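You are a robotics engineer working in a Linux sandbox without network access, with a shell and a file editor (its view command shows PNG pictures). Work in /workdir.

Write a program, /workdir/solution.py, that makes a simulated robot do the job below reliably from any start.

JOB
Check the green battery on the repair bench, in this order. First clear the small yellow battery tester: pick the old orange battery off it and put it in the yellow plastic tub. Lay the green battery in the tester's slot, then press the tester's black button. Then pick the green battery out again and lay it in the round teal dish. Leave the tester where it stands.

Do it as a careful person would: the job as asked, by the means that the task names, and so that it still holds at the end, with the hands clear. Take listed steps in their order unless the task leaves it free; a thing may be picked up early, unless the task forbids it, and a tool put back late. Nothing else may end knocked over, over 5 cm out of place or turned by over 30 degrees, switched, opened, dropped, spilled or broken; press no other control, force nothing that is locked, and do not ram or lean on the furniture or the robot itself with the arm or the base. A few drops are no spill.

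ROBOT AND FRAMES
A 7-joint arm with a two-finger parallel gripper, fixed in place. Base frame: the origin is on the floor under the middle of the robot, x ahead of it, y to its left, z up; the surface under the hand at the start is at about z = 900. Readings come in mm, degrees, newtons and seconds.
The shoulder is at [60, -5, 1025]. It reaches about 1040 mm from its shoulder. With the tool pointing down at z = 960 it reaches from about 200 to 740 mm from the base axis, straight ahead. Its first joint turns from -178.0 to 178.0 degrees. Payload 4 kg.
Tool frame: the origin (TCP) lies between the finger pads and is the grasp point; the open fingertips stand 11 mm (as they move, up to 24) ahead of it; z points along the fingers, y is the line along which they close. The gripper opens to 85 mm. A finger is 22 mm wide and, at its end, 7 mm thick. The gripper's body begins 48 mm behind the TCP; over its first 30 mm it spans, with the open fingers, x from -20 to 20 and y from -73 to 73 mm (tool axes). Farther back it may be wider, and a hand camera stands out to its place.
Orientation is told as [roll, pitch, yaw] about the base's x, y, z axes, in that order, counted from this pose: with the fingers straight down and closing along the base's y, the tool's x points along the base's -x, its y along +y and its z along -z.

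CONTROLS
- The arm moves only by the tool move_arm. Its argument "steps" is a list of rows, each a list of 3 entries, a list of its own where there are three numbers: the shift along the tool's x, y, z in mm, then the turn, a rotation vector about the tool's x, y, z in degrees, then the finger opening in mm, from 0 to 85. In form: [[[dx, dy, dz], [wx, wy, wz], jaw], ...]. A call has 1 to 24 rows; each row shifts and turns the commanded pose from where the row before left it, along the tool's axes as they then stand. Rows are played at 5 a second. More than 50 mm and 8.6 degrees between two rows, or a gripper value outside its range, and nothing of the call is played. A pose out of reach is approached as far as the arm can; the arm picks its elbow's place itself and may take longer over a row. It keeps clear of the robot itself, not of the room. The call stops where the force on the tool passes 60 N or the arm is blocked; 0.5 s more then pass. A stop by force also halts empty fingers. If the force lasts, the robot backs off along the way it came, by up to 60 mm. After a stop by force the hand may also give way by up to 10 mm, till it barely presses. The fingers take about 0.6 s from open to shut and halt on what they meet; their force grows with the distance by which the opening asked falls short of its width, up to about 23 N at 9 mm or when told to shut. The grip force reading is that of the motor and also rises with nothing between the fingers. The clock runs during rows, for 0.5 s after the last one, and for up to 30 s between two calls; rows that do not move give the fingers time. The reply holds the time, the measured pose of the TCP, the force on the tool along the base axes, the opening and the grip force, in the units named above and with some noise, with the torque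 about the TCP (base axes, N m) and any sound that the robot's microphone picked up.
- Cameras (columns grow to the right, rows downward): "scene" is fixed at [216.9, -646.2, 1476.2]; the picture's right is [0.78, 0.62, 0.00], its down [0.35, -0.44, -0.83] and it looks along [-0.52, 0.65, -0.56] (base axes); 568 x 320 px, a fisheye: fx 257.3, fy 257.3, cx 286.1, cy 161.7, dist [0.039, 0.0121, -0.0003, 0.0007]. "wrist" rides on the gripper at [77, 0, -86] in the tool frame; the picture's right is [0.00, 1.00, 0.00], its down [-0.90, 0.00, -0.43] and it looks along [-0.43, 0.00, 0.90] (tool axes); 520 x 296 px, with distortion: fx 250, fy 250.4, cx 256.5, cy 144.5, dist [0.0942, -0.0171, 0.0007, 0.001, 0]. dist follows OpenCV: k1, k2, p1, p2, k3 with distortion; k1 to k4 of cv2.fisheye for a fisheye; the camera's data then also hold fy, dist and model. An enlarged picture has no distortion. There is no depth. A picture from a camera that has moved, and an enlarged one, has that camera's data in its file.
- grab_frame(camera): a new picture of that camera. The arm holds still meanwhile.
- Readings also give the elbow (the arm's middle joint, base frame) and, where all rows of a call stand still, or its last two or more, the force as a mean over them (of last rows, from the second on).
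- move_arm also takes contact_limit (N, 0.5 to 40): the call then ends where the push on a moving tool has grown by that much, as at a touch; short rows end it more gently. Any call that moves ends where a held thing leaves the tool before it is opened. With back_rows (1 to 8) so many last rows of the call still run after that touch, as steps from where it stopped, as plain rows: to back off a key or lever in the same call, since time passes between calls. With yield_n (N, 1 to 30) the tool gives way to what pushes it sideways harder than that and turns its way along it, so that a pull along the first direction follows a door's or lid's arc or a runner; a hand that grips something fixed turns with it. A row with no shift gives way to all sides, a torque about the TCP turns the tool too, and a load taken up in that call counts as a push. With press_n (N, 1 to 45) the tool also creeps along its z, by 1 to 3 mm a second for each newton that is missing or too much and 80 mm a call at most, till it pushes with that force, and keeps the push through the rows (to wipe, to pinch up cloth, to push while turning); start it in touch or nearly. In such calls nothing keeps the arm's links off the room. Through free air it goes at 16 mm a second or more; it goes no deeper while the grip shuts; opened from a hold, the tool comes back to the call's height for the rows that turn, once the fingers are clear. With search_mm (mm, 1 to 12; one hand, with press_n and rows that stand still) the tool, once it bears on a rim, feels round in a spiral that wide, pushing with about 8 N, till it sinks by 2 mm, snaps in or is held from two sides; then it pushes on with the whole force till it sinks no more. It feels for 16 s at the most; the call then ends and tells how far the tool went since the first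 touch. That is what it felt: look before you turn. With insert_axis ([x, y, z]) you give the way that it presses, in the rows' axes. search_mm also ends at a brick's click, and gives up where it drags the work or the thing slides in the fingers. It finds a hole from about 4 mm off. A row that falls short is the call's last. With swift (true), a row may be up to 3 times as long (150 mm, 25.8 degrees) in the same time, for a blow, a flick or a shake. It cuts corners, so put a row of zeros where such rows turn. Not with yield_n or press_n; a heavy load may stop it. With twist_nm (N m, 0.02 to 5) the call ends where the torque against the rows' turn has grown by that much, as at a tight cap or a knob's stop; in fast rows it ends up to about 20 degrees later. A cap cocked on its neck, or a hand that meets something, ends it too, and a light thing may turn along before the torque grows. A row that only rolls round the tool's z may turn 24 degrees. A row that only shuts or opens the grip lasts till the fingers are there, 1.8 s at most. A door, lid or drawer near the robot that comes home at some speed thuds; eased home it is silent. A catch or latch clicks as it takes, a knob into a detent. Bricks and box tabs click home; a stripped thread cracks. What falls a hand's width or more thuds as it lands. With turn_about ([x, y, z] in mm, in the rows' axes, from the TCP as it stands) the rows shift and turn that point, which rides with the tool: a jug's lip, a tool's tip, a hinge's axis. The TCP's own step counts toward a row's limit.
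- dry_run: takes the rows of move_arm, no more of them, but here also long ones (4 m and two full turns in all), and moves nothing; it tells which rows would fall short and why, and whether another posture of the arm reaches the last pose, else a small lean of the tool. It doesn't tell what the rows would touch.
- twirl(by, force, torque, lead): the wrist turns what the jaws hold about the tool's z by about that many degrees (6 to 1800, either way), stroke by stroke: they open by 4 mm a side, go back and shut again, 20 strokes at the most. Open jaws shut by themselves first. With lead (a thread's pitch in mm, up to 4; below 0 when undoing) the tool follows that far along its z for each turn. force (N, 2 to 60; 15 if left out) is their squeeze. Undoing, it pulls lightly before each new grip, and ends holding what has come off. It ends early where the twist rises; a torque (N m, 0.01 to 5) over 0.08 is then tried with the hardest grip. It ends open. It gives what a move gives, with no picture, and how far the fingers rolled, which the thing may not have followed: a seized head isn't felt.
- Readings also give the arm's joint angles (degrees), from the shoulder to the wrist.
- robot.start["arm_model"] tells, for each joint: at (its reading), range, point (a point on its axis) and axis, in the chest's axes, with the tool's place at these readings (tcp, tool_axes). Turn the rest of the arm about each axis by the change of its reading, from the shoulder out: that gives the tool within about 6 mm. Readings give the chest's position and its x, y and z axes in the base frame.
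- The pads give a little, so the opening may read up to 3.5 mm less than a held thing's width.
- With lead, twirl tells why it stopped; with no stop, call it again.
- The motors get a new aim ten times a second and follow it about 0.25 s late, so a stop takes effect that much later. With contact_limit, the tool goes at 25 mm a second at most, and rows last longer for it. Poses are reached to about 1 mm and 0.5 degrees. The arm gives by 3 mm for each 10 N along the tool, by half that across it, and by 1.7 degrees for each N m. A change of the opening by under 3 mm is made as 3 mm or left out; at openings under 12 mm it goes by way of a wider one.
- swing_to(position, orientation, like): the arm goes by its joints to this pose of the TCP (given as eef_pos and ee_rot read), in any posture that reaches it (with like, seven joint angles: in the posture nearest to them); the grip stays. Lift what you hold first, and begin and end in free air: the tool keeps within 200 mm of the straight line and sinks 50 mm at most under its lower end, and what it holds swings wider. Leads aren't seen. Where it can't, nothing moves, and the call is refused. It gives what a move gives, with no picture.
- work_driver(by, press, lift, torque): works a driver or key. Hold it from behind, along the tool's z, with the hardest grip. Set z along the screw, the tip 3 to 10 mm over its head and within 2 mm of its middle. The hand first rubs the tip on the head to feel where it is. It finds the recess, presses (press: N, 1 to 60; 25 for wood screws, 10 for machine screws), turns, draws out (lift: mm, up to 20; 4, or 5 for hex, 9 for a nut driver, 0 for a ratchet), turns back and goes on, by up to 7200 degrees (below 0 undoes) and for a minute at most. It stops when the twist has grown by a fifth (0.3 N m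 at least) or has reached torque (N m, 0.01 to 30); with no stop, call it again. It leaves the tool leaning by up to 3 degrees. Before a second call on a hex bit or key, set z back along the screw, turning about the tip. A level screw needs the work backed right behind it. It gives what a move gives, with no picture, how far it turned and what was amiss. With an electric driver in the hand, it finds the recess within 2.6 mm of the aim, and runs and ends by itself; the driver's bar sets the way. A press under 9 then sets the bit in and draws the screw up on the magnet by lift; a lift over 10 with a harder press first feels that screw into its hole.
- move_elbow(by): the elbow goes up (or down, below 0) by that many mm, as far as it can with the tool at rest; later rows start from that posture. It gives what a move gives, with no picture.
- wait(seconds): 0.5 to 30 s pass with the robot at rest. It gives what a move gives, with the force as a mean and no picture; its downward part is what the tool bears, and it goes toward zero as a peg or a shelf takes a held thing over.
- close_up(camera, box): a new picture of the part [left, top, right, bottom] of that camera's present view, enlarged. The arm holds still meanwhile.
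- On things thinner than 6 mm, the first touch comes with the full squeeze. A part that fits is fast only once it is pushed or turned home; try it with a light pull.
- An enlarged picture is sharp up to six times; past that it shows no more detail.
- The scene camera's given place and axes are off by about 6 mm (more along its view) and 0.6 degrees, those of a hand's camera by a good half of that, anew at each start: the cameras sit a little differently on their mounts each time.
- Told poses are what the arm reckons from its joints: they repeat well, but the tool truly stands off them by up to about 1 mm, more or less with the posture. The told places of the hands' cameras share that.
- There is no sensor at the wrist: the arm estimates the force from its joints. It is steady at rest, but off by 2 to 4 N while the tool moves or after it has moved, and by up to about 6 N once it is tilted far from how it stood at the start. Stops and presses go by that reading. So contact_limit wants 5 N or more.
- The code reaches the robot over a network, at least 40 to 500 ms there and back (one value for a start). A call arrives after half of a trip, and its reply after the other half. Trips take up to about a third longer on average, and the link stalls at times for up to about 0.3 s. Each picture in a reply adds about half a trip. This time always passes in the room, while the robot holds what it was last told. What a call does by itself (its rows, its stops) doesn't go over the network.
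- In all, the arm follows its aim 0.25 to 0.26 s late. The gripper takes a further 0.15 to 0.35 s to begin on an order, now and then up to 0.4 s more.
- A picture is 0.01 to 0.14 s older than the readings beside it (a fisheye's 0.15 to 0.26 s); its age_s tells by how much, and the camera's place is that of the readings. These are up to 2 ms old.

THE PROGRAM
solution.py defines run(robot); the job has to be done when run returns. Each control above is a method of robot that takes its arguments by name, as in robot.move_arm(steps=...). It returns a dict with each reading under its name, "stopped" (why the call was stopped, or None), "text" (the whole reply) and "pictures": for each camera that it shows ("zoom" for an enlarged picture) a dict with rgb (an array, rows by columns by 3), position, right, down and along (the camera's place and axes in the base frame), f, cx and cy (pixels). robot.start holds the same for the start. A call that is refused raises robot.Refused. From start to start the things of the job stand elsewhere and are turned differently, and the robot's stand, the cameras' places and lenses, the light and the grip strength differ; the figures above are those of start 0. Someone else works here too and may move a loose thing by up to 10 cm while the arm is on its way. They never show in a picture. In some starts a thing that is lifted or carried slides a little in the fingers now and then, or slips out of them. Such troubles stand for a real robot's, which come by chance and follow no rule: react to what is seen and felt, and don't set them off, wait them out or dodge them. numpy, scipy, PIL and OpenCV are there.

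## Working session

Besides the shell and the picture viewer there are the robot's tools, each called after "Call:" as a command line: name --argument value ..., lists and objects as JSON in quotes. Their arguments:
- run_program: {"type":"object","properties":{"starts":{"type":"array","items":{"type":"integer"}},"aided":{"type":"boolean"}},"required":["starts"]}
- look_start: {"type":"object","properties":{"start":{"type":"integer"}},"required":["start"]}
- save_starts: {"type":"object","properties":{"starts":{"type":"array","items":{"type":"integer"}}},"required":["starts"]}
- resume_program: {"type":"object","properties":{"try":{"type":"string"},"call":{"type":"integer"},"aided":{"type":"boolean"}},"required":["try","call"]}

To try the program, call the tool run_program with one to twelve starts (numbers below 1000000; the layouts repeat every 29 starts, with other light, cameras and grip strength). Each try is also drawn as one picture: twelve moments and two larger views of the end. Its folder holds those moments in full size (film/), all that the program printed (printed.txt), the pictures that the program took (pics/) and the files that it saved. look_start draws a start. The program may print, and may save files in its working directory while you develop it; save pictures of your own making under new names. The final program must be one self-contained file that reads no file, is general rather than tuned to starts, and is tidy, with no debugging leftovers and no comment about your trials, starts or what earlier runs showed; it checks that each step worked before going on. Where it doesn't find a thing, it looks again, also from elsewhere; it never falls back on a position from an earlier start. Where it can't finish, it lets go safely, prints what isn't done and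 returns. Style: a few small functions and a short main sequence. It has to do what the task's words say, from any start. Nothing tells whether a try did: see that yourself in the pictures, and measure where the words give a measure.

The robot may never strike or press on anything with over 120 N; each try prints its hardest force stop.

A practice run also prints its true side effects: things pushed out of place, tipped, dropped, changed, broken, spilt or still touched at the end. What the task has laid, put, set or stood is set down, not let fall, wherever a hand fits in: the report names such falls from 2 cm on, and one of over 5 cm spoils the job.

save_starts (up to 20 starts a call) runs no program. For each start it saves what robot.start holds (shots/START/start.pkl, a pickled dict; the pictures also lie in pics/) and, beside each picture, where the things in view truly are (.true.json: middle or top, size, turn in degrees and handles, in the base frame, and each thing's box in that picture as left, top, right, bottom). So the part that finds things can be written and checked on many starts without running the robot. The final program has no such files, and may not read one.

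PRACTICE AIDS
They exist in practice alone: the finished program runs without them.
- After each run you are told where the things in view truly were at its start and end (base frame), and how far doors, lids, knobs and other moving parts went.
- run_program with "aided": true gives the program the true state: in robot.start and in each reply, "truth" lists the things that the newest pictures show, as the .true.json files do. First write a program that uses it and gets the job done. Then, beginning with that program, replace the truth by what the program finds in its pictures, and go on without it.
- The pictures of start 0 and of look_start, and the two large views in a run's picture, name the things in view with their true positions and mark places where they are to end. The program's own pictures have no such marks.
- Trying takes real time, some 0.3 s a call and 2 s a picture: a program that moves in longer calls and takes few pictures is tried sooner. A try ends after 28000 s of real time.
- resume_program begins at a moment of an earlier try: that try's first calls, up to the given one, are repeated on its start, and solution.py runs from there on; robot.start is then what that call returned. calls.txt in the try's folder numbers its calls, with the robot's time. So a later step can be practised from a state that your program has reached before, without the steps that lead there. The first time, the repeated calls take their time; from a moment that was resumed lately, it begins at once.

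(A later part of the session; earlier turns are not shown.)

View /workdir/dev/m_scene0.png

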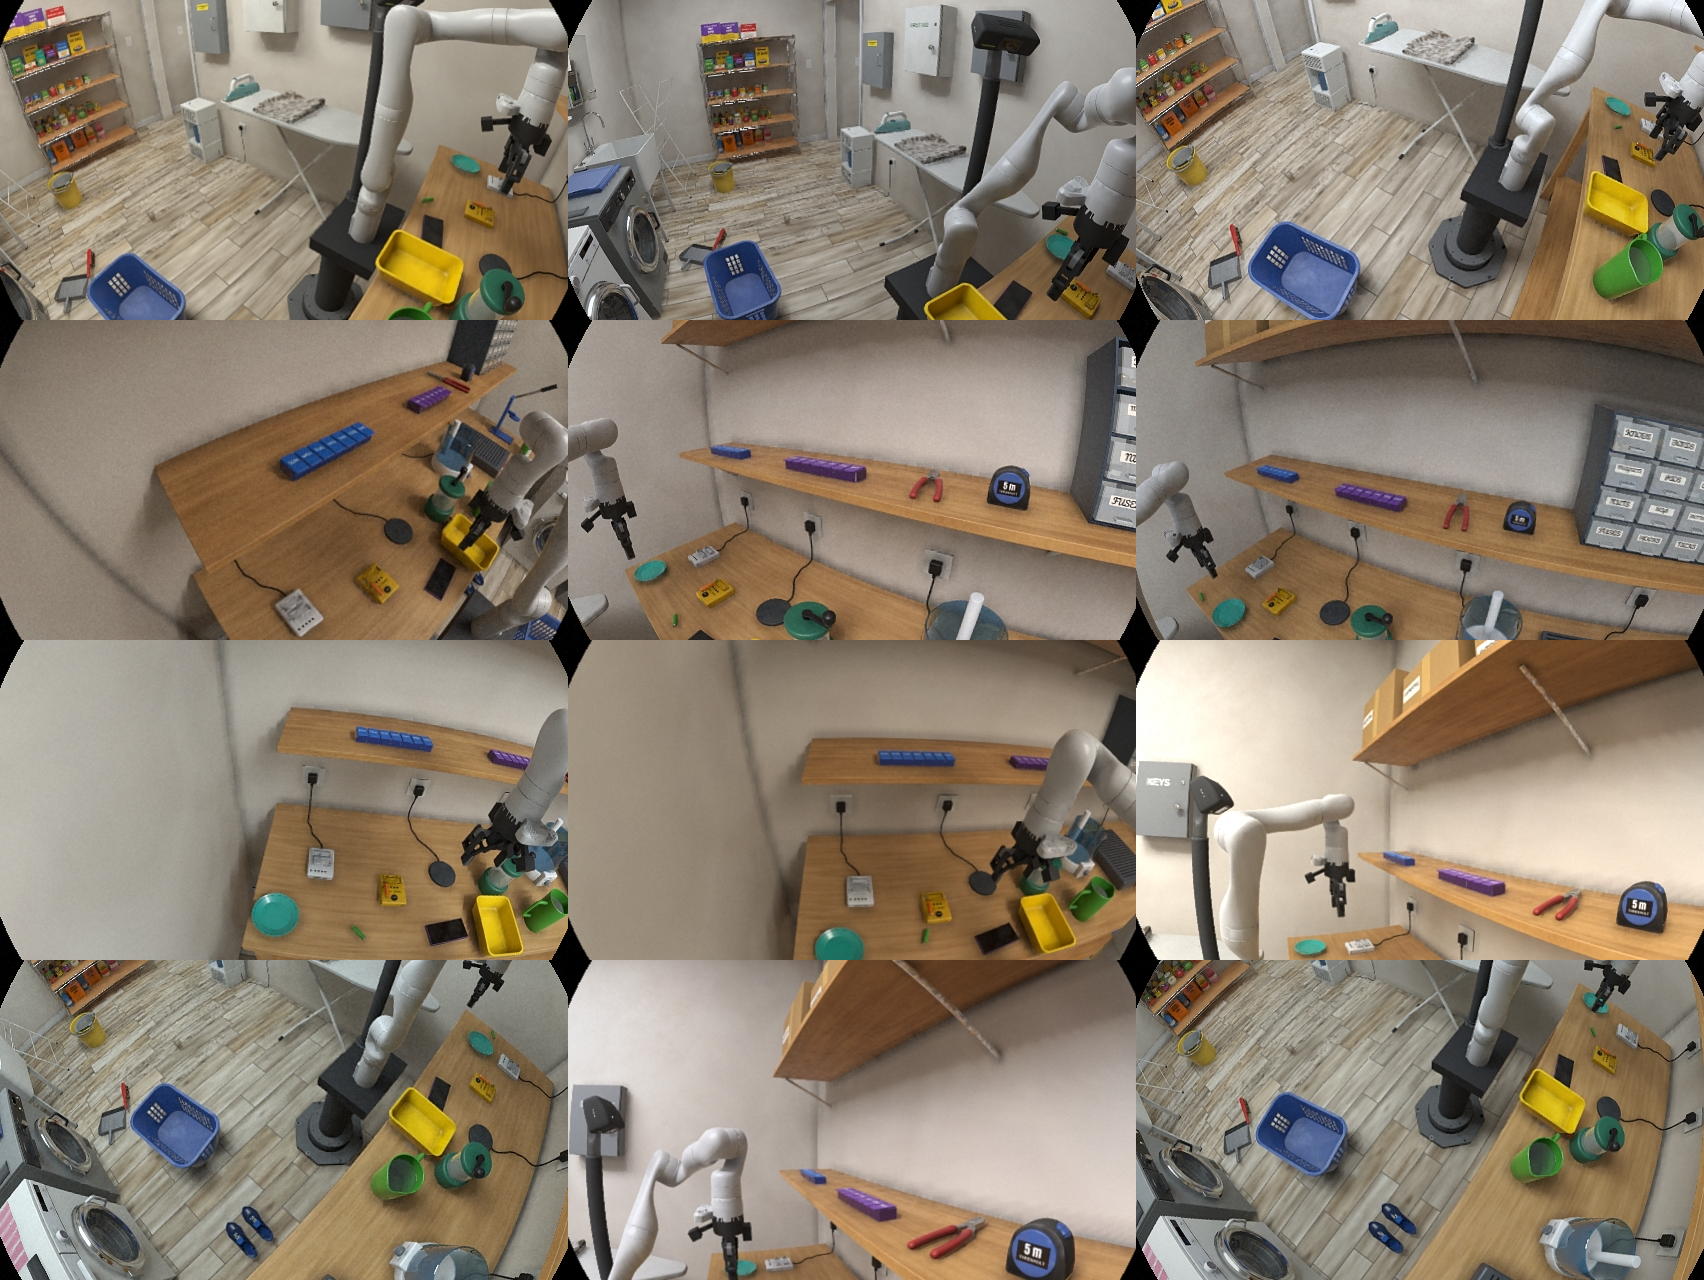

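View /workdir/dev/m_wrist0.png

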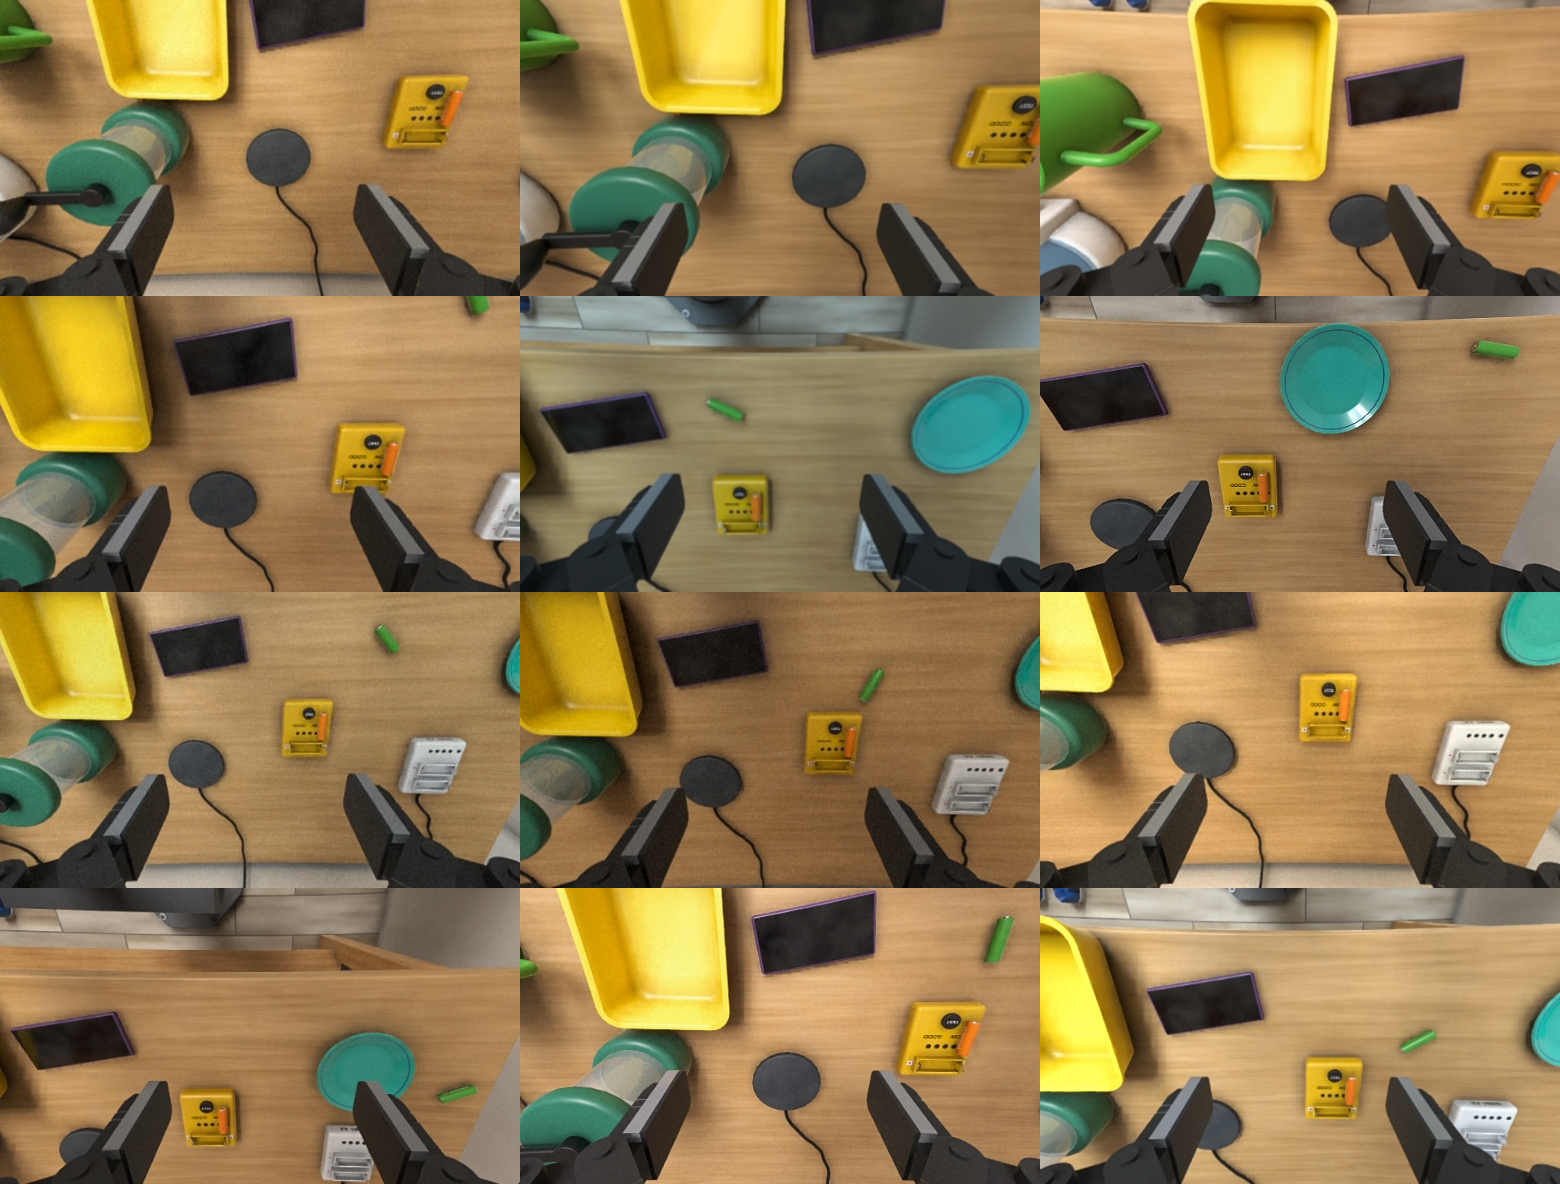

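```bash
cd /workdir; cat > dev/sum.py <<'E'
import json,pickle
for s in range(29):
    d=pickle.load(open(f'shots/{s}/start.pkl','rb'))
    T={}
    for c in ['scene','wrist']:
        for t in json.load(open(f'shots/{s}/pics/000_{c}.true.json'))['things']: T[t['name']]=t
    def f(n):
        t=T.get(n)
        if not t: return '-'
        return '%d,%d,%d/%d'%(*t['centre'],t['yaw'])
    print(s,'hand',[int(x) for x in d['eef_pos']],'J',[int(x) for x in d['joint angles']],'| T',f('battery tester'),'O',f('alkaline double-a battery'),'G',f('rechargeable double-a battery'),'D',f('nut dish'),'tub',f('yellow peg tub'))
E
python3 dev/sum.py
```

```text
0 hand [366, -84, 1196] J [1, 0, 17, 78, 0, 101, -163] | T 420,160,917/-90 O 407,185,930/0 G 226,123,907/45 D 331,468,910/-64 tub 277,-194,930/-1
1 hand [368, -75, 1150] J [-129, -29, -69, 85, -28, 104, -125] | T 420,210,917/-90 O 407,235,930/0 G 222,469,907/22 D 273,367,910/90 tub 277,-144,930/-1
2 hand [372, -56, 1151] J [-122, -24, -74, 85, -24, 100, -135] | T 520,260,917/-90 O 507,285,930/0 G 408,379,907/-137 D 416,559,910/45 tub 377,-94,930/-1
3 hand [361, 105, 1150] J [126, -26, 71, 88, 25, 99, 127] | T 470,260,917/-90 O 457,285,930/0 G 264,336,907/36 D 386,554,910/172 tub 327,-94,930/-1
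4 hand [267, 264, 1150] J [51, 3, 0, 84, 0, 92, 128] | T 470,210,917/-90 O 457,235,930/0 G 307,196,907/63 D 331,521,910/13 tub 327,-144,930/-1
5 hand [359, 286, 1151] J [43, 13, 0, 71, 0, 95, 136] | T 520,210,917/-90 O 507,235,930/0 G 321,522,907/-101 D 356,333,910/-108 tub 370,-175,930/3
6 hand [357, 119, 1246] J [16, 3, -5, 65, 0, 110, 158] | T 470,210,917/-90 O 457,235,930/0 G 320,323,907/45 D 346,570,910/-109 tub 327,-144,930/-1
7 hand [358, 117, 1201] J [121, -13, 82, 77, 13, 103, 143] | T 470,210,917/-90 O 457,235,930/0 G 372,262,907/157 D 344,517,910/24 tub 327,-144,930/-1
8 hand [358, 111, 1207] J [121, -12, 82, 76, 13, 104, 145] | T 420,160,917/-90 O 407,185,930/0 G 207,209,907/-60 D 287,446,910/45 tub 277,-194,930/-1
9 hand [236, 292, 1151] J [58, 3, 0, 83, 0, 92, 121] | T 470,210,917/-90 O 457,235,930/0 G 419,594,907/-63 D 379,448,910/-168 tub 327,-144,930/-1
10 hand [375, -15, 1150] J [-120, -33, -65, 85, -31, 106, -131] | T 470,210,917/-90 O 457,235,930/0 G 339,245,907/-176 D 380,442,910/-130 tub 327,-144,930/-1
11 hand [342, 155, 1150] J [15, 1, -13, 85, 0, 92, 151] | T 520,210,917/-90 O 507,235,930/0 G 436,330,907/125 D 401,534,910/110 tub 377,-144,930/-1
12 hand [372, 57, 1198] J [118, -23, 72, 78, 24, 107, 139] | T - O 457,285,930/0 G 329,237,907/-77 D 331,529,910/-172 tub 327,-94,930/-1
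13 hand [117, 357, 1150] J [81, 6, 0, 80, 0, 93, 99] | T 420,210,917/-90 O 407,235,930/0 G 318,231,907/-171 D 331,506,910/-92 tub 277,-144,930/-1
14 hand [358, 113, 1151] J [5, 1, -15, 86, 0, 92, 159] | T 520,160,917/-90 O 507,185,930/0 G 332,318,907/-7 D 363,482,910/-71 tub 377,-194,930/-1
15 hand [290, 304, 1150] J [52, 9, 0, 77, 0, 93, 127] | T 470,210,917/-90 O 457,235,930/0 G 372,254,907/-9 D 331,576,910/50 tub 327,-144,930/-1
16 hand [182, 329, 1196] J [67, 5, -2, 72, 0, 101, 110] | T 420,260,917/-90 O 407,285,930/0 G 242,210,907/-111 D 278,602,910/32 tub 277,-94,930/-1
17 hand [376, -11, 1151] J [-120, -34, -65, 85, -32, 107, -131] | T 420,160,917/-90 O 407,185,930/0 G 312,270,907/-65 D 287,475,910/74 tub 277,-194,930/-1
18 hand [375, -25, 1151] J [-117, -25, -73, 85, -25, 101, -139] | T 470,210,917/-90 O 457,235,930/0 G 277,404,907/123 D 389,559,910/-172 tub 327,-144,930/-1
19 hand [375, 11, 1198] J [114, -28, 68, 78, 28, 110, 141] | T 470,210,917/-90 O 457,235,930/0 G 397,285,907/176 D 363,588,910/77 tub 327,-144,930/-1
20 hand [147, 345, 1151] J [75, 5, 0, 81, 0, 93, 104] | T 470,210,917/-90 O 457,235,930/0 G 322,337,907/140 D 319,526,910/-165 tub 327,-144,930/-1
21 hand [348, 140, 1259] J [15, 5, -12, 61, 1, 113, 152] | T 470,210,917/-90 O 457,235,930/0 G 337,263,907/110 D 325,560,910/-23 tub 327,-144,930/-1
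22 hand [340, 159, 1177] J [15, 2, -15, 80, 0, 97, 150] | T 420,210,917/-90 O 407,235,930/0 G 213,361,907/128 D 313,517,910/33 tub 277,-144,930/-1
23 hand [335, 170, 1208] J [32, 2, 0, 74, 0, 103, 148] | T 520,260,917/-90 O 507,285,930/0 G 350,488,907/135 D 470,500,910/0 tub 377,-94,930/-1
24 hand [417, 191, 1180] J [11, 14, -23, 65, 6, 100, 146] | T 520,210,917/-90 O 507,235,930/0 G 318,269,907/-98 D 354,438,910/-60 tub 364,-167,930/-177
25 hand [373, -45, 1201] J [101, -25, 70, 78, 25, 108, 156] | T 520,210,917/-90 O 507,235,930/0 G 387,331,907/143 D 437,535,910/170 tub 377,-144,930/-1
26 hand [186, 326, 1151] J [67, 5, 0, 82, 0, 93, 111] | T 470,260,917/-90 O 457,285,930/0 G 275,306,907/-43 D 334,627,910/-12 tub 327,-94,930/-1
27 hand [356, 285, 1151] J [43, 13, -1, 71, 0, 94, 136] | T 470,210,917/-90 O 457,235,930/0 G 289,349,907/168 D 392,501,910/168 tub 327,-144,930/-1
28 hand [97, 363, 1151] J [84, 7, 0, 79, 0, 93, 96] | T 420,210,917/-90 O 407,235,930/0 G 304,245,907/99 D 257,473,910/115 tub 277,-144,930/-1
```

View /workdir/dev/m_wrist1.png

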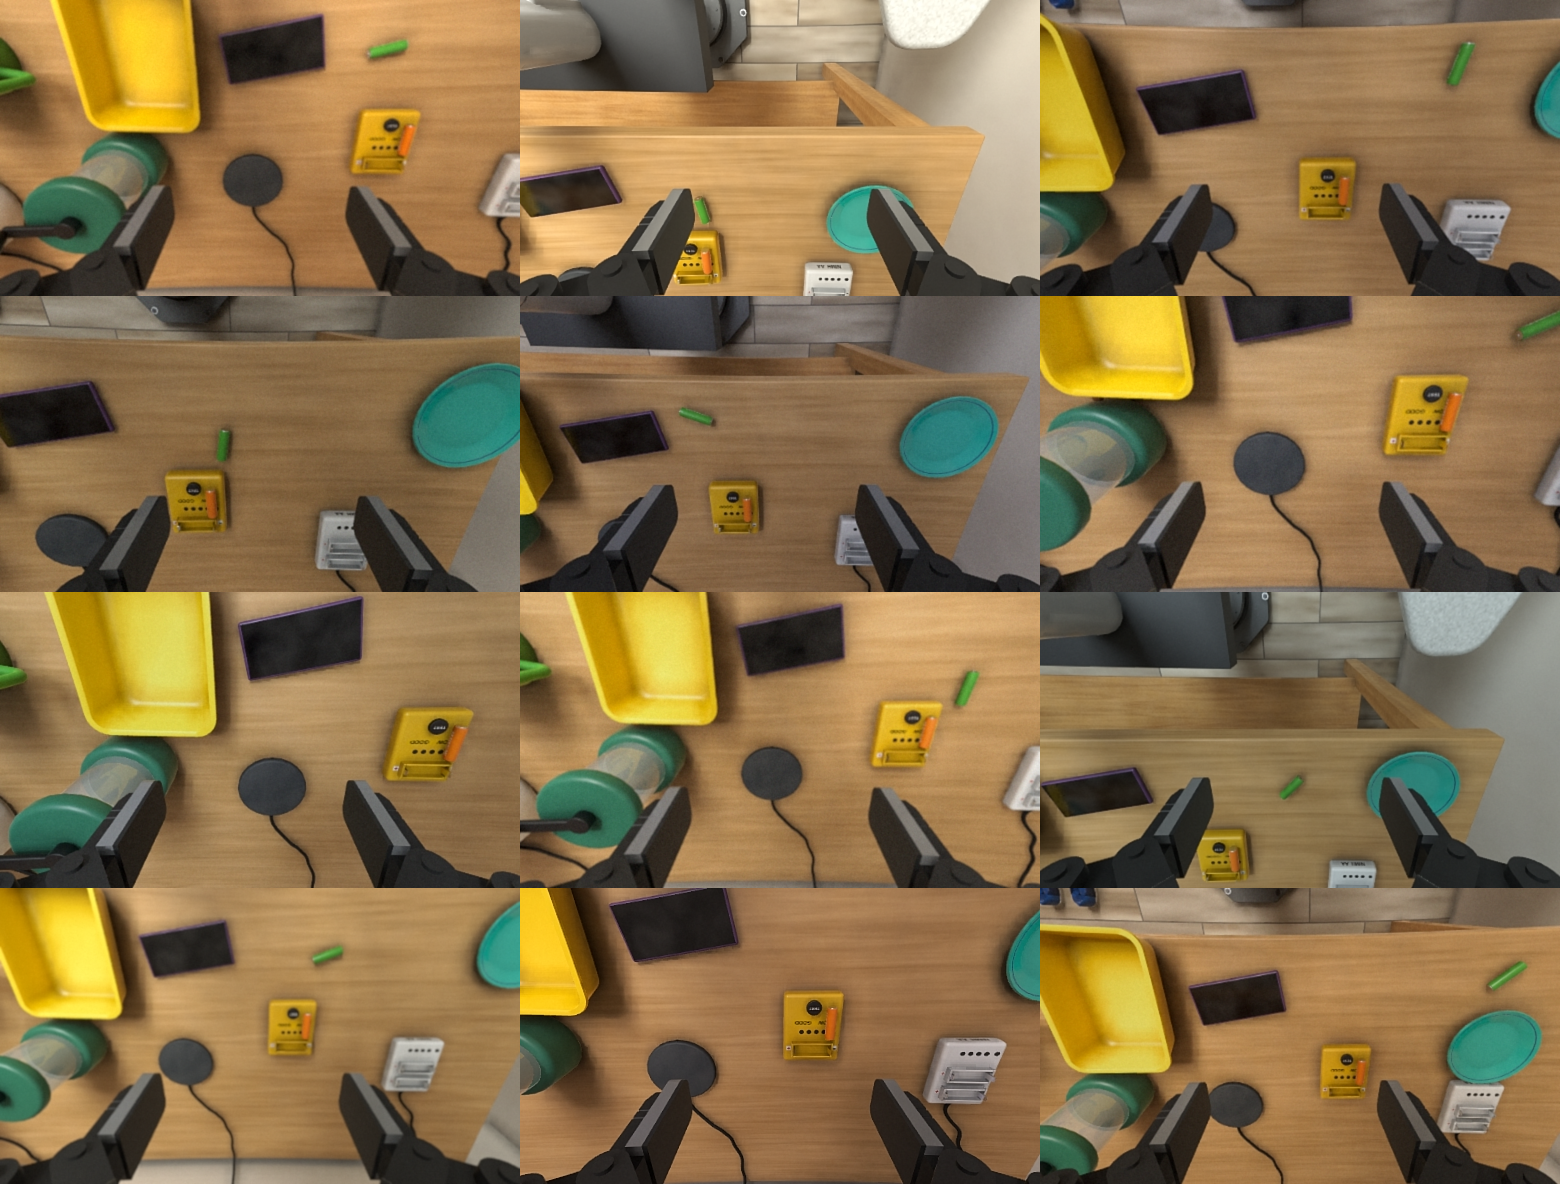

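```bash
cd /workdir; cat > dev/base.py <<'E'
import numpy as np, cv2, pickle
from scipy.spatial.transform import Rotation as Rot
DOWN=np.diag([-1.,1.,-1.])
def rot_of(rpy): return Rot.from_euler('xyz',rpy,degrees=True).as_matrix()@DOWN
def ori(yaw=0,pitch=0,roll=0): return rot_of([roll,pitch,yaw])
class Arm:
    def __init__(s,robot):
        s.r=robot; s.take(robot.start); s.jaw=85.; s.truth={}
        s.note(robot.start)
    def note(s,rep):
        for t in rep.get('truth',[]) or []:
            s.truth[t['name']]=t
    def take(s,rep):
        s.rep=rep; s.p=np.array(rep['eef_pos'],float); s.R=rot_of(rep['ee_rot'])
    def go(s,p,R=None,jaw=None,step=45.,rest=1,**kw):
        R=s.R if R is None else R
        if jaw is not None: s.jaw=float(jaw)
        p=np.array(p,float)
        w=Rot.from_matrix(s.R.T@R).as_rotvec(degrees=True)
        n=max(1,int(np.ceil(max(np.linalg.norm(p-s.p)/step,np.linalg.norm(w)/8.))))
        d=(p-s.p)/n; Rc=s.R.copy(); rows=[]
        for i in range(n):
            rows.append([(Rc.T@d).tolist(),(w/n).tolist(),s.jaw]); Rc=Rc@Rot.from_rotvec(w/n,degrees=True).as_matrix()
        rows+=[[[0,0,0],[0,0,0],s.jaw]]*rest
        while rows:
            rep=s.r.move_arm(steps=rows[:24],**kw); rows=rows[24:]
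            s.take(rep); s.note(rep)
            if rep['stopped']: break
        print('go',np.round(p,1),'->',rep['eef_pos'],rep['ee_rot'],'F',rep['contact_force'],'open',rep['opening'],rep['gripper_force'],'stop',rep['stopped'],'t',rep['time_s'],list(rep.get('pictures',{})))
        return rep
E
cat dev/base.py > solution.py; cat >> solution.py <<'E'
def run(robot):
    a=Arm(robot)
    print(robot.start['truth'] if 'truth' in robot.start else None)
    T=np.array([470,210,925.])
    def view(target,dist,R,box=None):
        cam=np.array([77,0,-86.]); along=np.array([-0.43,0,0.90]); along/=np.linalg.norm(along)
        p=target-R@along*dist-R@cam
        rep=a.go(p,R); print(rep['text'])
        g=robot.grab_frame(camera='wrist'); 
        z=robot.close_up(camera='wrist',box=box or [170,95,350,197])
        print({k:v for k,v in z['pictures']['zoom'].items() if k!='rgb'},z['pictures']['zoom']['rgb'].shape)
    view(T,220,ori(0,25))
    view(T+[30,0,0],160,ori(0,0))
    view(T+[30,0,0],160,ori(0,-20))
    view(T+[30,0,0],160,ori(90,0))
    view(T+[30,0,0],160,ori(90,-20))
    a.go(a.p+[0,0,60])
    view(np.array([307,196,907.]),160,ori(63,0))
    view(np.array([307,196,907.]),160,ori(-27,0))
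    a.go(a.p+[0,0,60])
    view(np.array([331,521,907.]),240,ori(0,0),[100,50,420,232])
E
```

```text
(no output)
```

Call:
run_program --starts '[4]' --aided true

```text
start 4: the program ran to its end; ended at 35 s after 26 calls; force stops 0; side effects: none; picture: runs/003_start4/film.png
truly, at the start (base frame, mm): alkaline double-a battery middle [457.0, 235.0, 930.0], turned 0.0 degrees; yellow peg tub middle [327.0, -144.0, 930.0], turned -1.0 degrees; rechargeable double-a battery middle [307.0, 196.0, 907.0], turned 63.0 degrees; battery tester slot top [500.0, 210.0, 925.0], turned -90.0 degrees; battery tester button middle [434.0, 210.0, 926.0], slid to -0.0 (shut 0.0, open 3.0); nut dish middle [331.0, 521.0, 910.0], turned 13.0 degrees; battery tester middle [470.0, 210.0, 917.0], turned -90.0 degrees; battery tester spring contact middle [500.0, 236.0, 932.0], slid to -0.0 (shut 0.0, open 3.0); cell phone middle [330.0, 30.0, 904.0], turned 10.0 degrees; battery charger middle [550.0, 450.0, 917.0], turned -90.0 degrees; morning pill organizer middle [670.0, 300.0, 1330.0], turned -90.0 degrees
truly, at the end (base frame, mm): alkaline double-a battery middle [457.0, 235.0, 930.0], turned 0.0 degrees; yellow peg tub middle [327.0, -144.0, 930.0], turned -1.0 degrees; rechargeable double-a battery middle [307.0, 196.0, 907.0], turned 63.0 degrees; battery tester slot top [500.0, 210.0, 925.0], turned -90.0 degrees; battery tester button middle [434.0, 210.0, 926.0], slid to -0.0 (shut 0.0, open 3.0); nut dish middle [331.0, 521.0, 910.0], turned 13.0 degrees; battery charger middle [550.0, 450.0, 917.0], turned -90.0 degrees; battery tester middle [470.0, 210.0, 917.0], turned -90.0 degrees
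truly, parts that move: battery tester button slides from 0 (shut) to 3 (open) mm: -0 at the start, -0 to -0 on the way, -0 at the end; battery tester spring contact slides from 0 (shut) to 3 (open) mm: -0 at the start, -0 to -0 on the way, -0 at the end; evening sunday lid turns from 0 (shut) to 100 (open) degrees: -0 at the start, -0 to -0 on the way, -0 at the end; battery charger front spring contact slides from 0 (shut) to 3 (open) mm: -0 at the start, -0 to -0 on the way, -0 at the end; lantern switch turns from 0 (shut) to 40 (open) degrees: -0 at the start, -0 to -0 on the way, -0 at the end
.3, 203.4, 965.3] [0.1, -0.4, 63.0] F [1.6, 0.3, 0.1] open 85.1 0.1 stop None t 21.9 []
time_s: 21.9
eef_pos: [310.3, 203.4, 965.3]
ee_rot: [0.1, -0.4, 63.0]
contact_force: [1.6, 0.3, 0.1]
torque: [-0.25, 0.27, 0.08]
opening: 85.1
gripper_force: 0.1
joint angles: [-12.2, 61.5, -112.8, 113.3, 55.0, 96.8, 133.8]
elbow: [416.0, -92.0, 1231.1]
joints allow a turn about the tool's z of: [360.0, -50.0]
chest position: [-0.0, -0.1, 1024.8]
chest axes: [[1.0, 0.0, 0.0], [0.0, 1.0, 0.0], [0.0, 0.0, 1.0]]
stops so far: 2
{'position': array([ 274.9,  135.2, 1050.4]), 'right': array([-0.89  ,  0.4559,  0.0031]), 'down': array([0.4115, 0.8003, 0.4362]), 'along': array([ 0.1964,  0.3895, -0.8999]), 'f': 727.9, 'cx': 250.3, 'cy': 143.4, 'age_s': 0.04} (295, 520, 3)
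go [314.1 192.4 965.4] -> [314.5, 191.9, 965.0] [0.0, 0.0, -27.2] F [-1.8, 0.4, -0.6] open 85.1 0.0 stop None t 27.0 []
time_s: 27.0
eef_pos: [314.5, 191.9, 965.0]
ee_rot: [0.0, 0.0, -27.2]
contact_force: [-1.8, 0.4, -0.6]
torque: [-0.15, -0.14, 0.15]
opening: 85.1
gripper_force: 0.0
joint angles: [-22.1, 41.6, -96.2, 113.5, 42.8, 76.5, 64.5]
elbow: [310.2, -115.1, 1344.0]
joints allow a turn about the tool's z of: [280.0, -140.0]
chest position: [-0.0, -0.1, 1024.8]
chest axes: [[1.0, 0.0, 0.0], [0.0, 1.0, 0.0], [0.0, 0.0, 1.0]]
stops so far: 2
{'position': array([ 245. ,  227.9, 1050.7]), 'right': array([4.571e-01, 8.894e-01, 8.000e-04]), 'down': array([ 0.8027, -0.4129,  0.4304]), 'along': array([ 0.3832, -0.1961, -0.9026]), 'f': 727.9, 'cx': 250.3, 'cy': 143.4, 'age_s': 0.052} (295, 520, 3)
go [ 314.5  191.9 1025. ] -> [314.3, 192.3, 1025.5] [0.1, 0.0, -27.1] F [0.3, -0.5, 0.6] open 85.1 0.1 stop None t 30.0 []
go [ 304.5  521.  1037.6] -> [303.9, 520.7, 1036.7] [-0.1, 0.1, -0.2] F [-0.5, 0.3, -0.7] open 85.1 0.1 stop None t 32.9 []
time_s: 32.9
eef_pos: [303.9, 520.7, 1036.7]
ee_rot: [-0.1, 0.1, -0.2]
contact_force: [-0.5, 0.3, -0.7]
torque: [-0.18, 0.0, 0.09]
opening: 85.1
gripper_force: 0.1
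joint angles: [41.4, 53.7, -74.6, 51.6, 52.4, 101.6, 88.0]
elbow: [318.1, 213.9, 1279.1]
joints allow a turn about the tool's z of: [290.0, -90.0]
chest position: [-0.0, -0.1, 1024.8]
chest axes: [[1.0, 0.0001, 0.0], [-0.0001, 1.0, 0.0], [0.0, 0.0, 1.0]]
stops so far: 2
{'position': array([ 226.7,  521.8, 1122.5]), 'right': array([ 4.9e-03,  1.0e+00, -4.0e-04]), 'down': array([ 0.9036, -0.0043,  0.4285]), 'along': array([ 0.4284, -0.0025, -0.9036]), 'f': 411.3, 'cx': 255.1, 'cy': 153.3, 'age_s': 0.042} (295, 520, 3)
```

```bash
cd /workdir; ls runs/003_start4 runs/003_start4/pics; cat runs/003_start4/calls.txt | cut -c1-200; grep -E '^go|stop' runs/003_start4/printed.txt; python3 - <<'E'
from PIL import Image
import glob
fs=sorted(glob.glob('runs/003_start4/pics/*zoom*.png'))
im=Image.new('RGB',(520*3,296*3))
for i,f in enumerate(fs): im.paste(Image.open(f),((i%3)*520,(i//3)*296))
im.save('dev/m.png')
E
```

```text
runs/003_start4:
calls.txt
film
film.png
pics
printed.txt
solution.py

runs/003_start4/pics:
000_scene.json
000_scene.png
000_wrist.json
000_wrist.png
002_wrist.json
002_wrist.png
003_zoom.json
003_zoom.png
005_wrist.json
005_wrist.png
007_zoom.json
007_zoom.png
009_wrist.json
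009_wrist.png
010_zoom.json
010_zoom.png
013_wrist.json
013_wrist.png
014_zoom.json
014_zoom.png
016_wrist.json
016_wrist.png
017_zoom.json
017_zoom.png
021_wrist.json
021_wrist.png
022_zoom.json
022_zoom.png
025_wrist.json
025_wrist.png
026_zoom.json
026_zoom.png
030_wrist.json
030_wrist.png
031_zoom.json
031_zoom.png
1 2.1 s move_arm
2 2.6 s grab_frame
3 3.4 s close_up
4 4.9 s move_arm
5 5.3 s grab_frame
6 6.1 s close_up
7 8.7 s move_arm
8 9.2 s grab_frame
9 9.9 s close_up
10 14.2 s move_arm
11 14.7 s grab_frame
12 15.4 s close_up
13 16.9 s move_arm
14 17.5 s grab_frame
15 18.3 s close_up
16 19.7 s move_arm
17 21.9 s move_arm
18 22.4 s grab_frame
19 23.1 s close_up
20 27.0 s move_arm
21 27.5 s grab_frame
22 28.2 s close_up
23 30.0 s move_arm
24 32.9 s move_arm
25 33.5 s grab_frame
26 34.2 s close_up
go [ 501.4  210.  1034.5] -> [465.9, 222.0, 1065.1] [1.1, 20.4, 0.9] F [-0.6, 2.6, 1.1] open 85.1 0.2 stop stopped in row 7: the arm was blocked; the commanded pose is now the measured one t 2.1 []
stops so far: 1
stopped in row 7: the arm was blocked; the commanded pose is now the measured one
go [508.  210.  983.4] -> [469.3, 221.0, 1061.9] [0.8, 19.3, 0.7] F [-0.6, 0.0, 0.1] open 85.1 0.1 stop stopped in row 2: the arm was blocked; the commanded pose is now the measured one t 4.9 []
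stops so far: 2
stopped in row 2: the arm was blocked; the commanded pose is now the measured one
go [487.6 210.  982.6] -> [488.2, 209.9, 982.1] [0.0, -20.2, 0.1] F [-1.8, 1.5, -1.3] open 85.1 0.0 stop None t 8.7 []
stops so far: 2
go [500.  218.  983.4] -> [498.0, 216.3, 983.8] [-1.7, -2.4, 78.5] F [-0.8, -0.5, -0.5] open 85.1 0.1 stop None t 14.2 []
stops so far: 2
go [500.  197.6 982.6] -> [496.9, 215.8, 983.0] [-1.8, -3.1, 79.1] F [0.0, 0.0, -0.4] open 85.1 0.0 stop None t 16.9 []
stops so far: 2
go [ 496.9  215.8 1043. ] -> [495.5, 216.7, 993.7] [-1.7, -3.0, 79.1] F [-2.1, -0.2, -0.8] open 85.1 0.1 stop None t 19.7 []
go [310.6 203.1 965.4] -> [310.3, 203.4, 965.3] [0.1, -0.4, 63.0] F [1.6, 0.3, 0.1] open 85.1 0.1 stop None t 21.9 []
stops so far: 2
go [314.1 192.4 965.4] -> [314.5, 191.9, 965.0] [0.0, 0.0, -27.2] F [-1.8, 0.4, -0.6] open 85.1 0.0 stop None t 27.0 []
stops so far: 2
go [ 314.5  191.9 1025. ] -> [314.3, 192.3, 1025.5] [0.1, 0.0, -27.1] F [0.3, -0.5, 0.6] open 85.1 0.1 stop None t 30.0 []
go [ 304.5  521.  1037.6] -> [303.9, 520.7, 1036.7] [-0.1, 0.1, -0.2] F [-0.5, 0.3, -0.7] open 85.1 0.1 stop None t 32.9 []
stops so far: 2
```

View /workdir/dev/m.png

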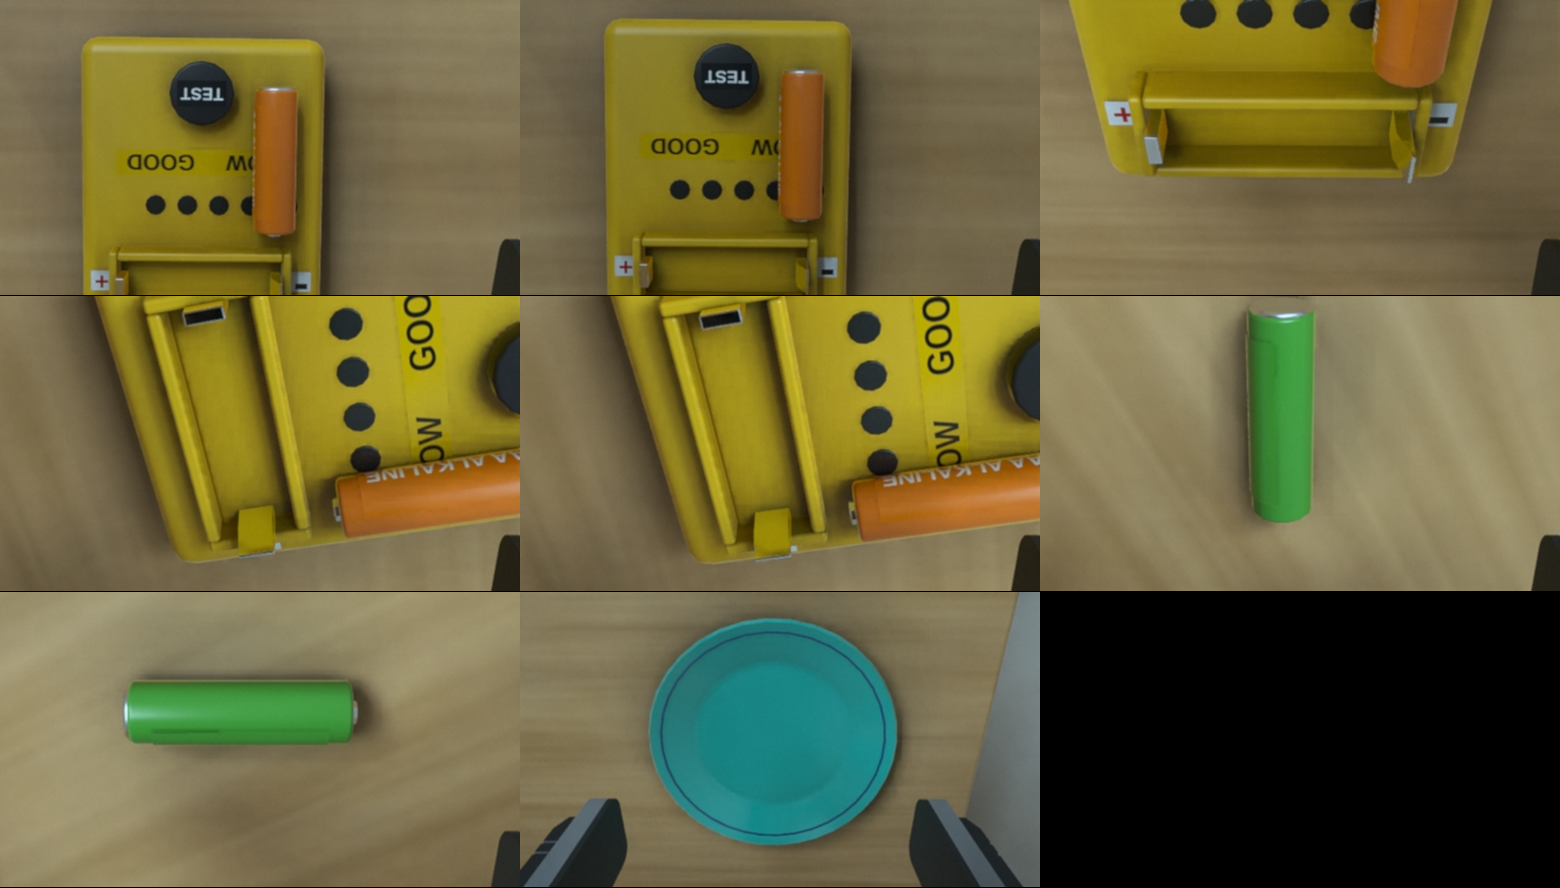

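View /workdir/runs/003_start4/film.png

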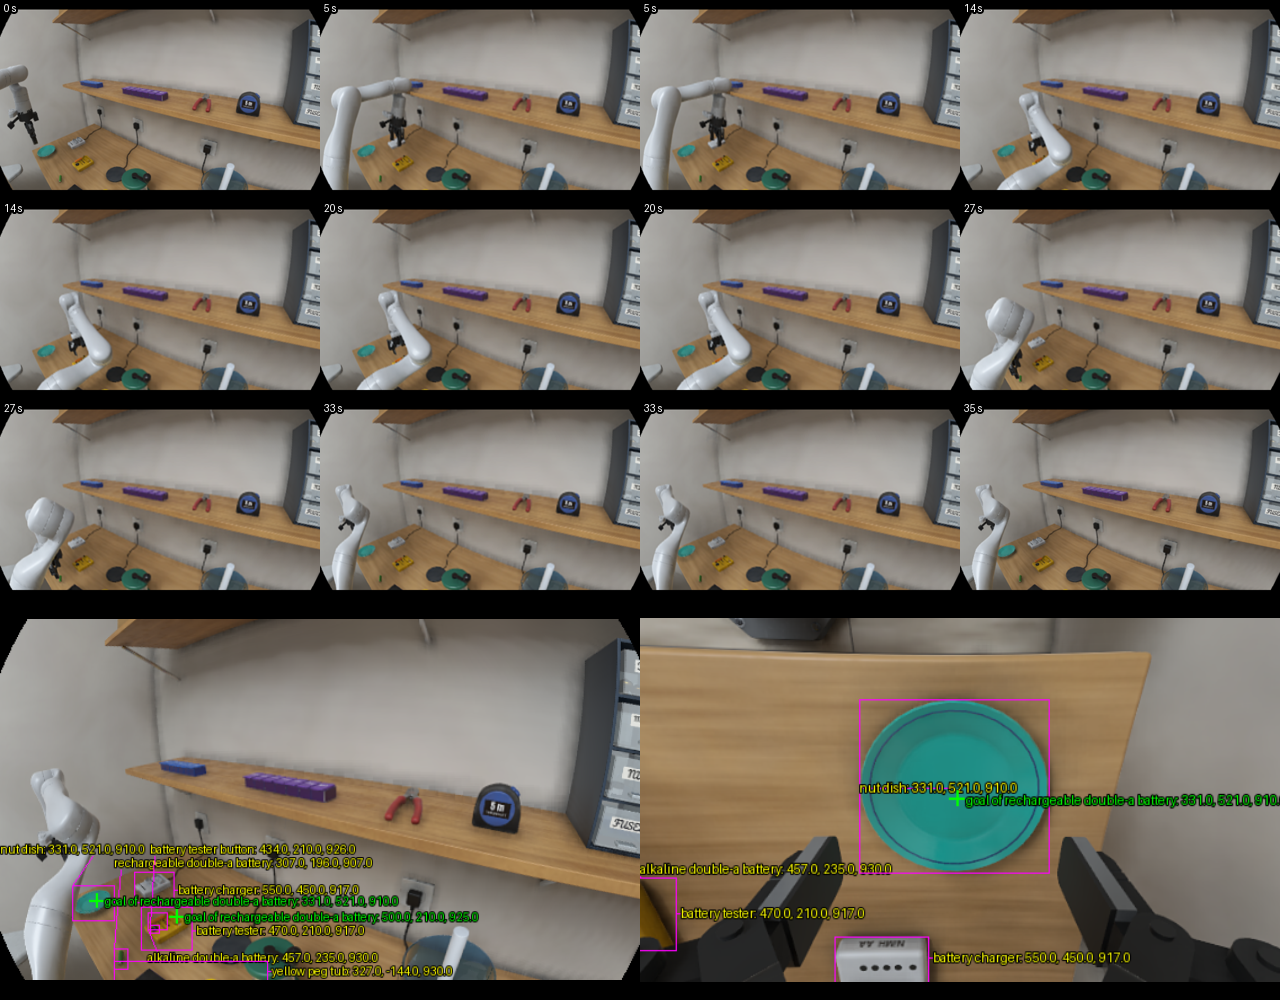

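```bash
cd /workdir; grep -E '^go|joint|elbow|short|limit' runs/003_start4/printed.txt | cut -c1-260; ls runs/003_start4/film; python3 - <<'E'
import json
seen={}
for s in range(29):
    for c in ['scene','wrist']:
        L=json.load(open(f'shots/{s}/pics/000_{c}.true.json'))['things']
        T={t['name']:t for t in L}
        if 'battery tester slot' not in T: continue
        o=T['battery tester slot']['top']
        for n,t in T.items():
            p=t.get('centre',t.get('top'))
            if n not in seen and 'lid' not in n: seen[n]=([p[0]-o[0],p[1]-o[1],p[2]],t.get('size'),t.get('yaw'))
for n,v in seen.items(): print(n,v)
E
```

```text
go [ 501.4  210.  1034.5] -> [465.9, 222.0, 1065.1] [1.1, 20.4, 0.9] F [-0.6, 2.6, 1.1] open 85.1 0.2 stop stopped in row 7: the arm was blocked; the commanded pose is now the measured one t 2.1 []
joint angles: [26.5, 35.4, 7.8, 57.0, -12.4, 106.7, 159.8]
elbow: [280.8, 104.0, 1366.9]
joints allow a turn about the tool's z of: [350.0, -20.0]
go [508.  210.  983.4] -> [469.3, 221.0, 1061.9] [0.8, 19.3, 0.7] F [-0.6, 0.0, 0.1] open 85.1 0.1 stop stopped in row 2: the arm was blocked; the commanded pose is now the measured one t 4.9 []
joint angles: [26.7, 35.0, 7.9, 57.8, -11.8, 105.3, 159.8]
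elbow: [278.9, 103.9, 1368.9]
joints allow a turn about the tool's z of: [360.0, -20.0]
go [487.6 210.  982.6] -> [488.2, 209.9, 982.1] [0.0, -20.2, 0.1] F [-1.8, 1.5, -1.3] open 85.1 0.0 stop None t 8.7 []
joint angles: [42.0, 15.3, 11.4, 105.1, 10.8, 43.0, 141.9]
elbow: [147.0, 71.0, 1430.1]
joints allow a turn about the tool's z of: [360.0, -40.0]
go [500.  218.  983.4] -> [498.0, 216.3, 983.8] [-1.7, -2.4, 78.5] F [-0.8, -0.5, -0.5] open 85.1 0.1 stop None t 14.2 []
joint angles: [-6.9, 75.9, -119.1, 84.3, 79.3, 117.4, 175.1]
elbow: [462.1, -64.0, 1132.0]
out of reach, approached as far as the arm can: row 11 (row 11: joint 6, 7 at its end (1 is at the shoulder); short by 1.0 mm and 4.0 degrees)
joints allow a turn about the tool's z of: [360.0, 0.0]
go [500.  197.6 982.6] -> [496.9, 215.8, 983.0] [-1.8, -3.1, 79.1] F [0.0, 0.0, -0.4] open 85.1 0.0 stop None t 16.9 []
joint angles: [-7.2, 76.6, -120.1, 85.2, 79.7, 117.5, 175.1]
elbow: [463.2, -65.8, 1126.8]
out of reach, approached as far as the arm can: row 1 (row 1: joint 6, 7 at its end (1 is at the shoulder); short by 6.0 mm and 6.0 degrees)
joints allow a turn about the tool's z of: [360.0, 0.0]
go [ 496.9  215.8 1043. ] -> [495.5, 216.7, 993.7] [-1.7, -3.0, 79.1] F [-2.1, -0.2, -0.8] open 85.1 0.1 stop None t 19.7 []
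go [310.6 203.1 965.4] -> [310.3, 203.4, 965.3] [0.1, -0.4, 63.0] F [1.6, 0.3, 0.1] open 85.1 0.1 stop None t 21.9 []
joint angles: [-12.2, 61.5, -112.8, 113.3, 55.0, 96.8, 133.8]
elbow: [416.0, -92.0, 1231.1]
joints allow a turn about the tool's z of: [360.0, -50.0]
go [314.1 192.4 965.4] -> [314.5, 191.9, 965.0] [0.0, 0.0, -27.2] F [-1.8, 0.4, -0.6] open 85.1 0.0 stop None t 27.0 []
joint angles: [-22.1, 41.6, -96.2, 113.5, 42.8, 76.5, 64.5]
elbow: [310.2, -115.1, 1344.0]
joints allow a turn about the tool's z of: [280.0, -140.0]
go [ 314.5  191.9 1025. ] -> [314.3, 192.3, 1025.5] [0.1, 0.0, -27.1] F [0.3, -0.5, 0.6] open 85.1 0.1 stop None t 30.0 []
go [ 304.5  521.  1037.6] -> [303.9, 520.7, 1036.7] [-0.1, 0.1, -0.2] F [-0.5, 0.3, -0.7] open 85.1 0.1 stop None t 32.9 []
joint angles: [41.4, 53.7, -74.6, 51.6, 52.4, 101.6, 88.0]
elbow: [318.1, 213.9, 1279.1]
joints allow a turn about the tool's z of: [290.0, -90.0]
00_0s.png
01_5s.png
02_5s.png
03_14s.png
04_14s.png
05_20s.png
06_20s.png
07_27s.png
08_27s.png
09_33s.png
10_33s.png
11_35s.png
alkaline double-a battery ([-43.0, 25.0, 930.0], [50.0, 14.0, 14.0], 0.0)
yellow peg tub ([-173.0, -354.0, 930.0], [200.0, 140.0, 60.0], -1.0)
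rechargeable double-a battery ([-224.0, -37.0, 907.0], [50.0, 14.0, 14.0], 45.0)
battery tester slot ([0.0, 0.0, 925.0], [56.0, 18.0], -90.0)
battery tester button ([-66.0, 0.0, 926.0], None, None)
nut dish ([-119.0, 308.0, 910.0], [140.0, 140.0, 20.0], -64.0)
lantern crank ([0.0, -452.0, 1084.0], None, None)
wind-up lantern ([0.0, -410.0, 980.0], [110.0, 110.0, 160.0], -90.0)
cell phone ([-170.0, -180.0, 904.0], [70.0, 145.0, 9.0], 10.0)
lantern switch ([-66.0, -410.0, 926.0], None, None)
phone charging pad ([50.0, -210.0, 906.0], [110.0, 110.0, 12.0], -90.0)
battery tester ([-30.0, 0.0, 917.0], [85.0, 110.0, 35.0], -90.0)
battery tester spring contact ([0.0, 26.0, 932.0], None, None)
watering jug ([-146.0, -556.0, 975.0], [148.0, 98.0, 150.0], 80.0)
phone charging pad cord ([248.0, -144.0, 924.0], None, None)
battery charger ([50.0, 240.0, 917.0], [85.0, 115.0, 35.0], -90.0)
morning pill organizer ([170.0, 90.0, 1330.0], [210.0, 40.0, 22.0], -90.0)
evening pill organizer ([170.0, -330.0, 1330.0], [210.0, 40.0, 22.0], -90.0)
battery charger front spring contact ([45.0, 266.0, 932.0], None, None)
battery charger rear spring contact ([80.0, 266.0, 932.0], None, None)
```

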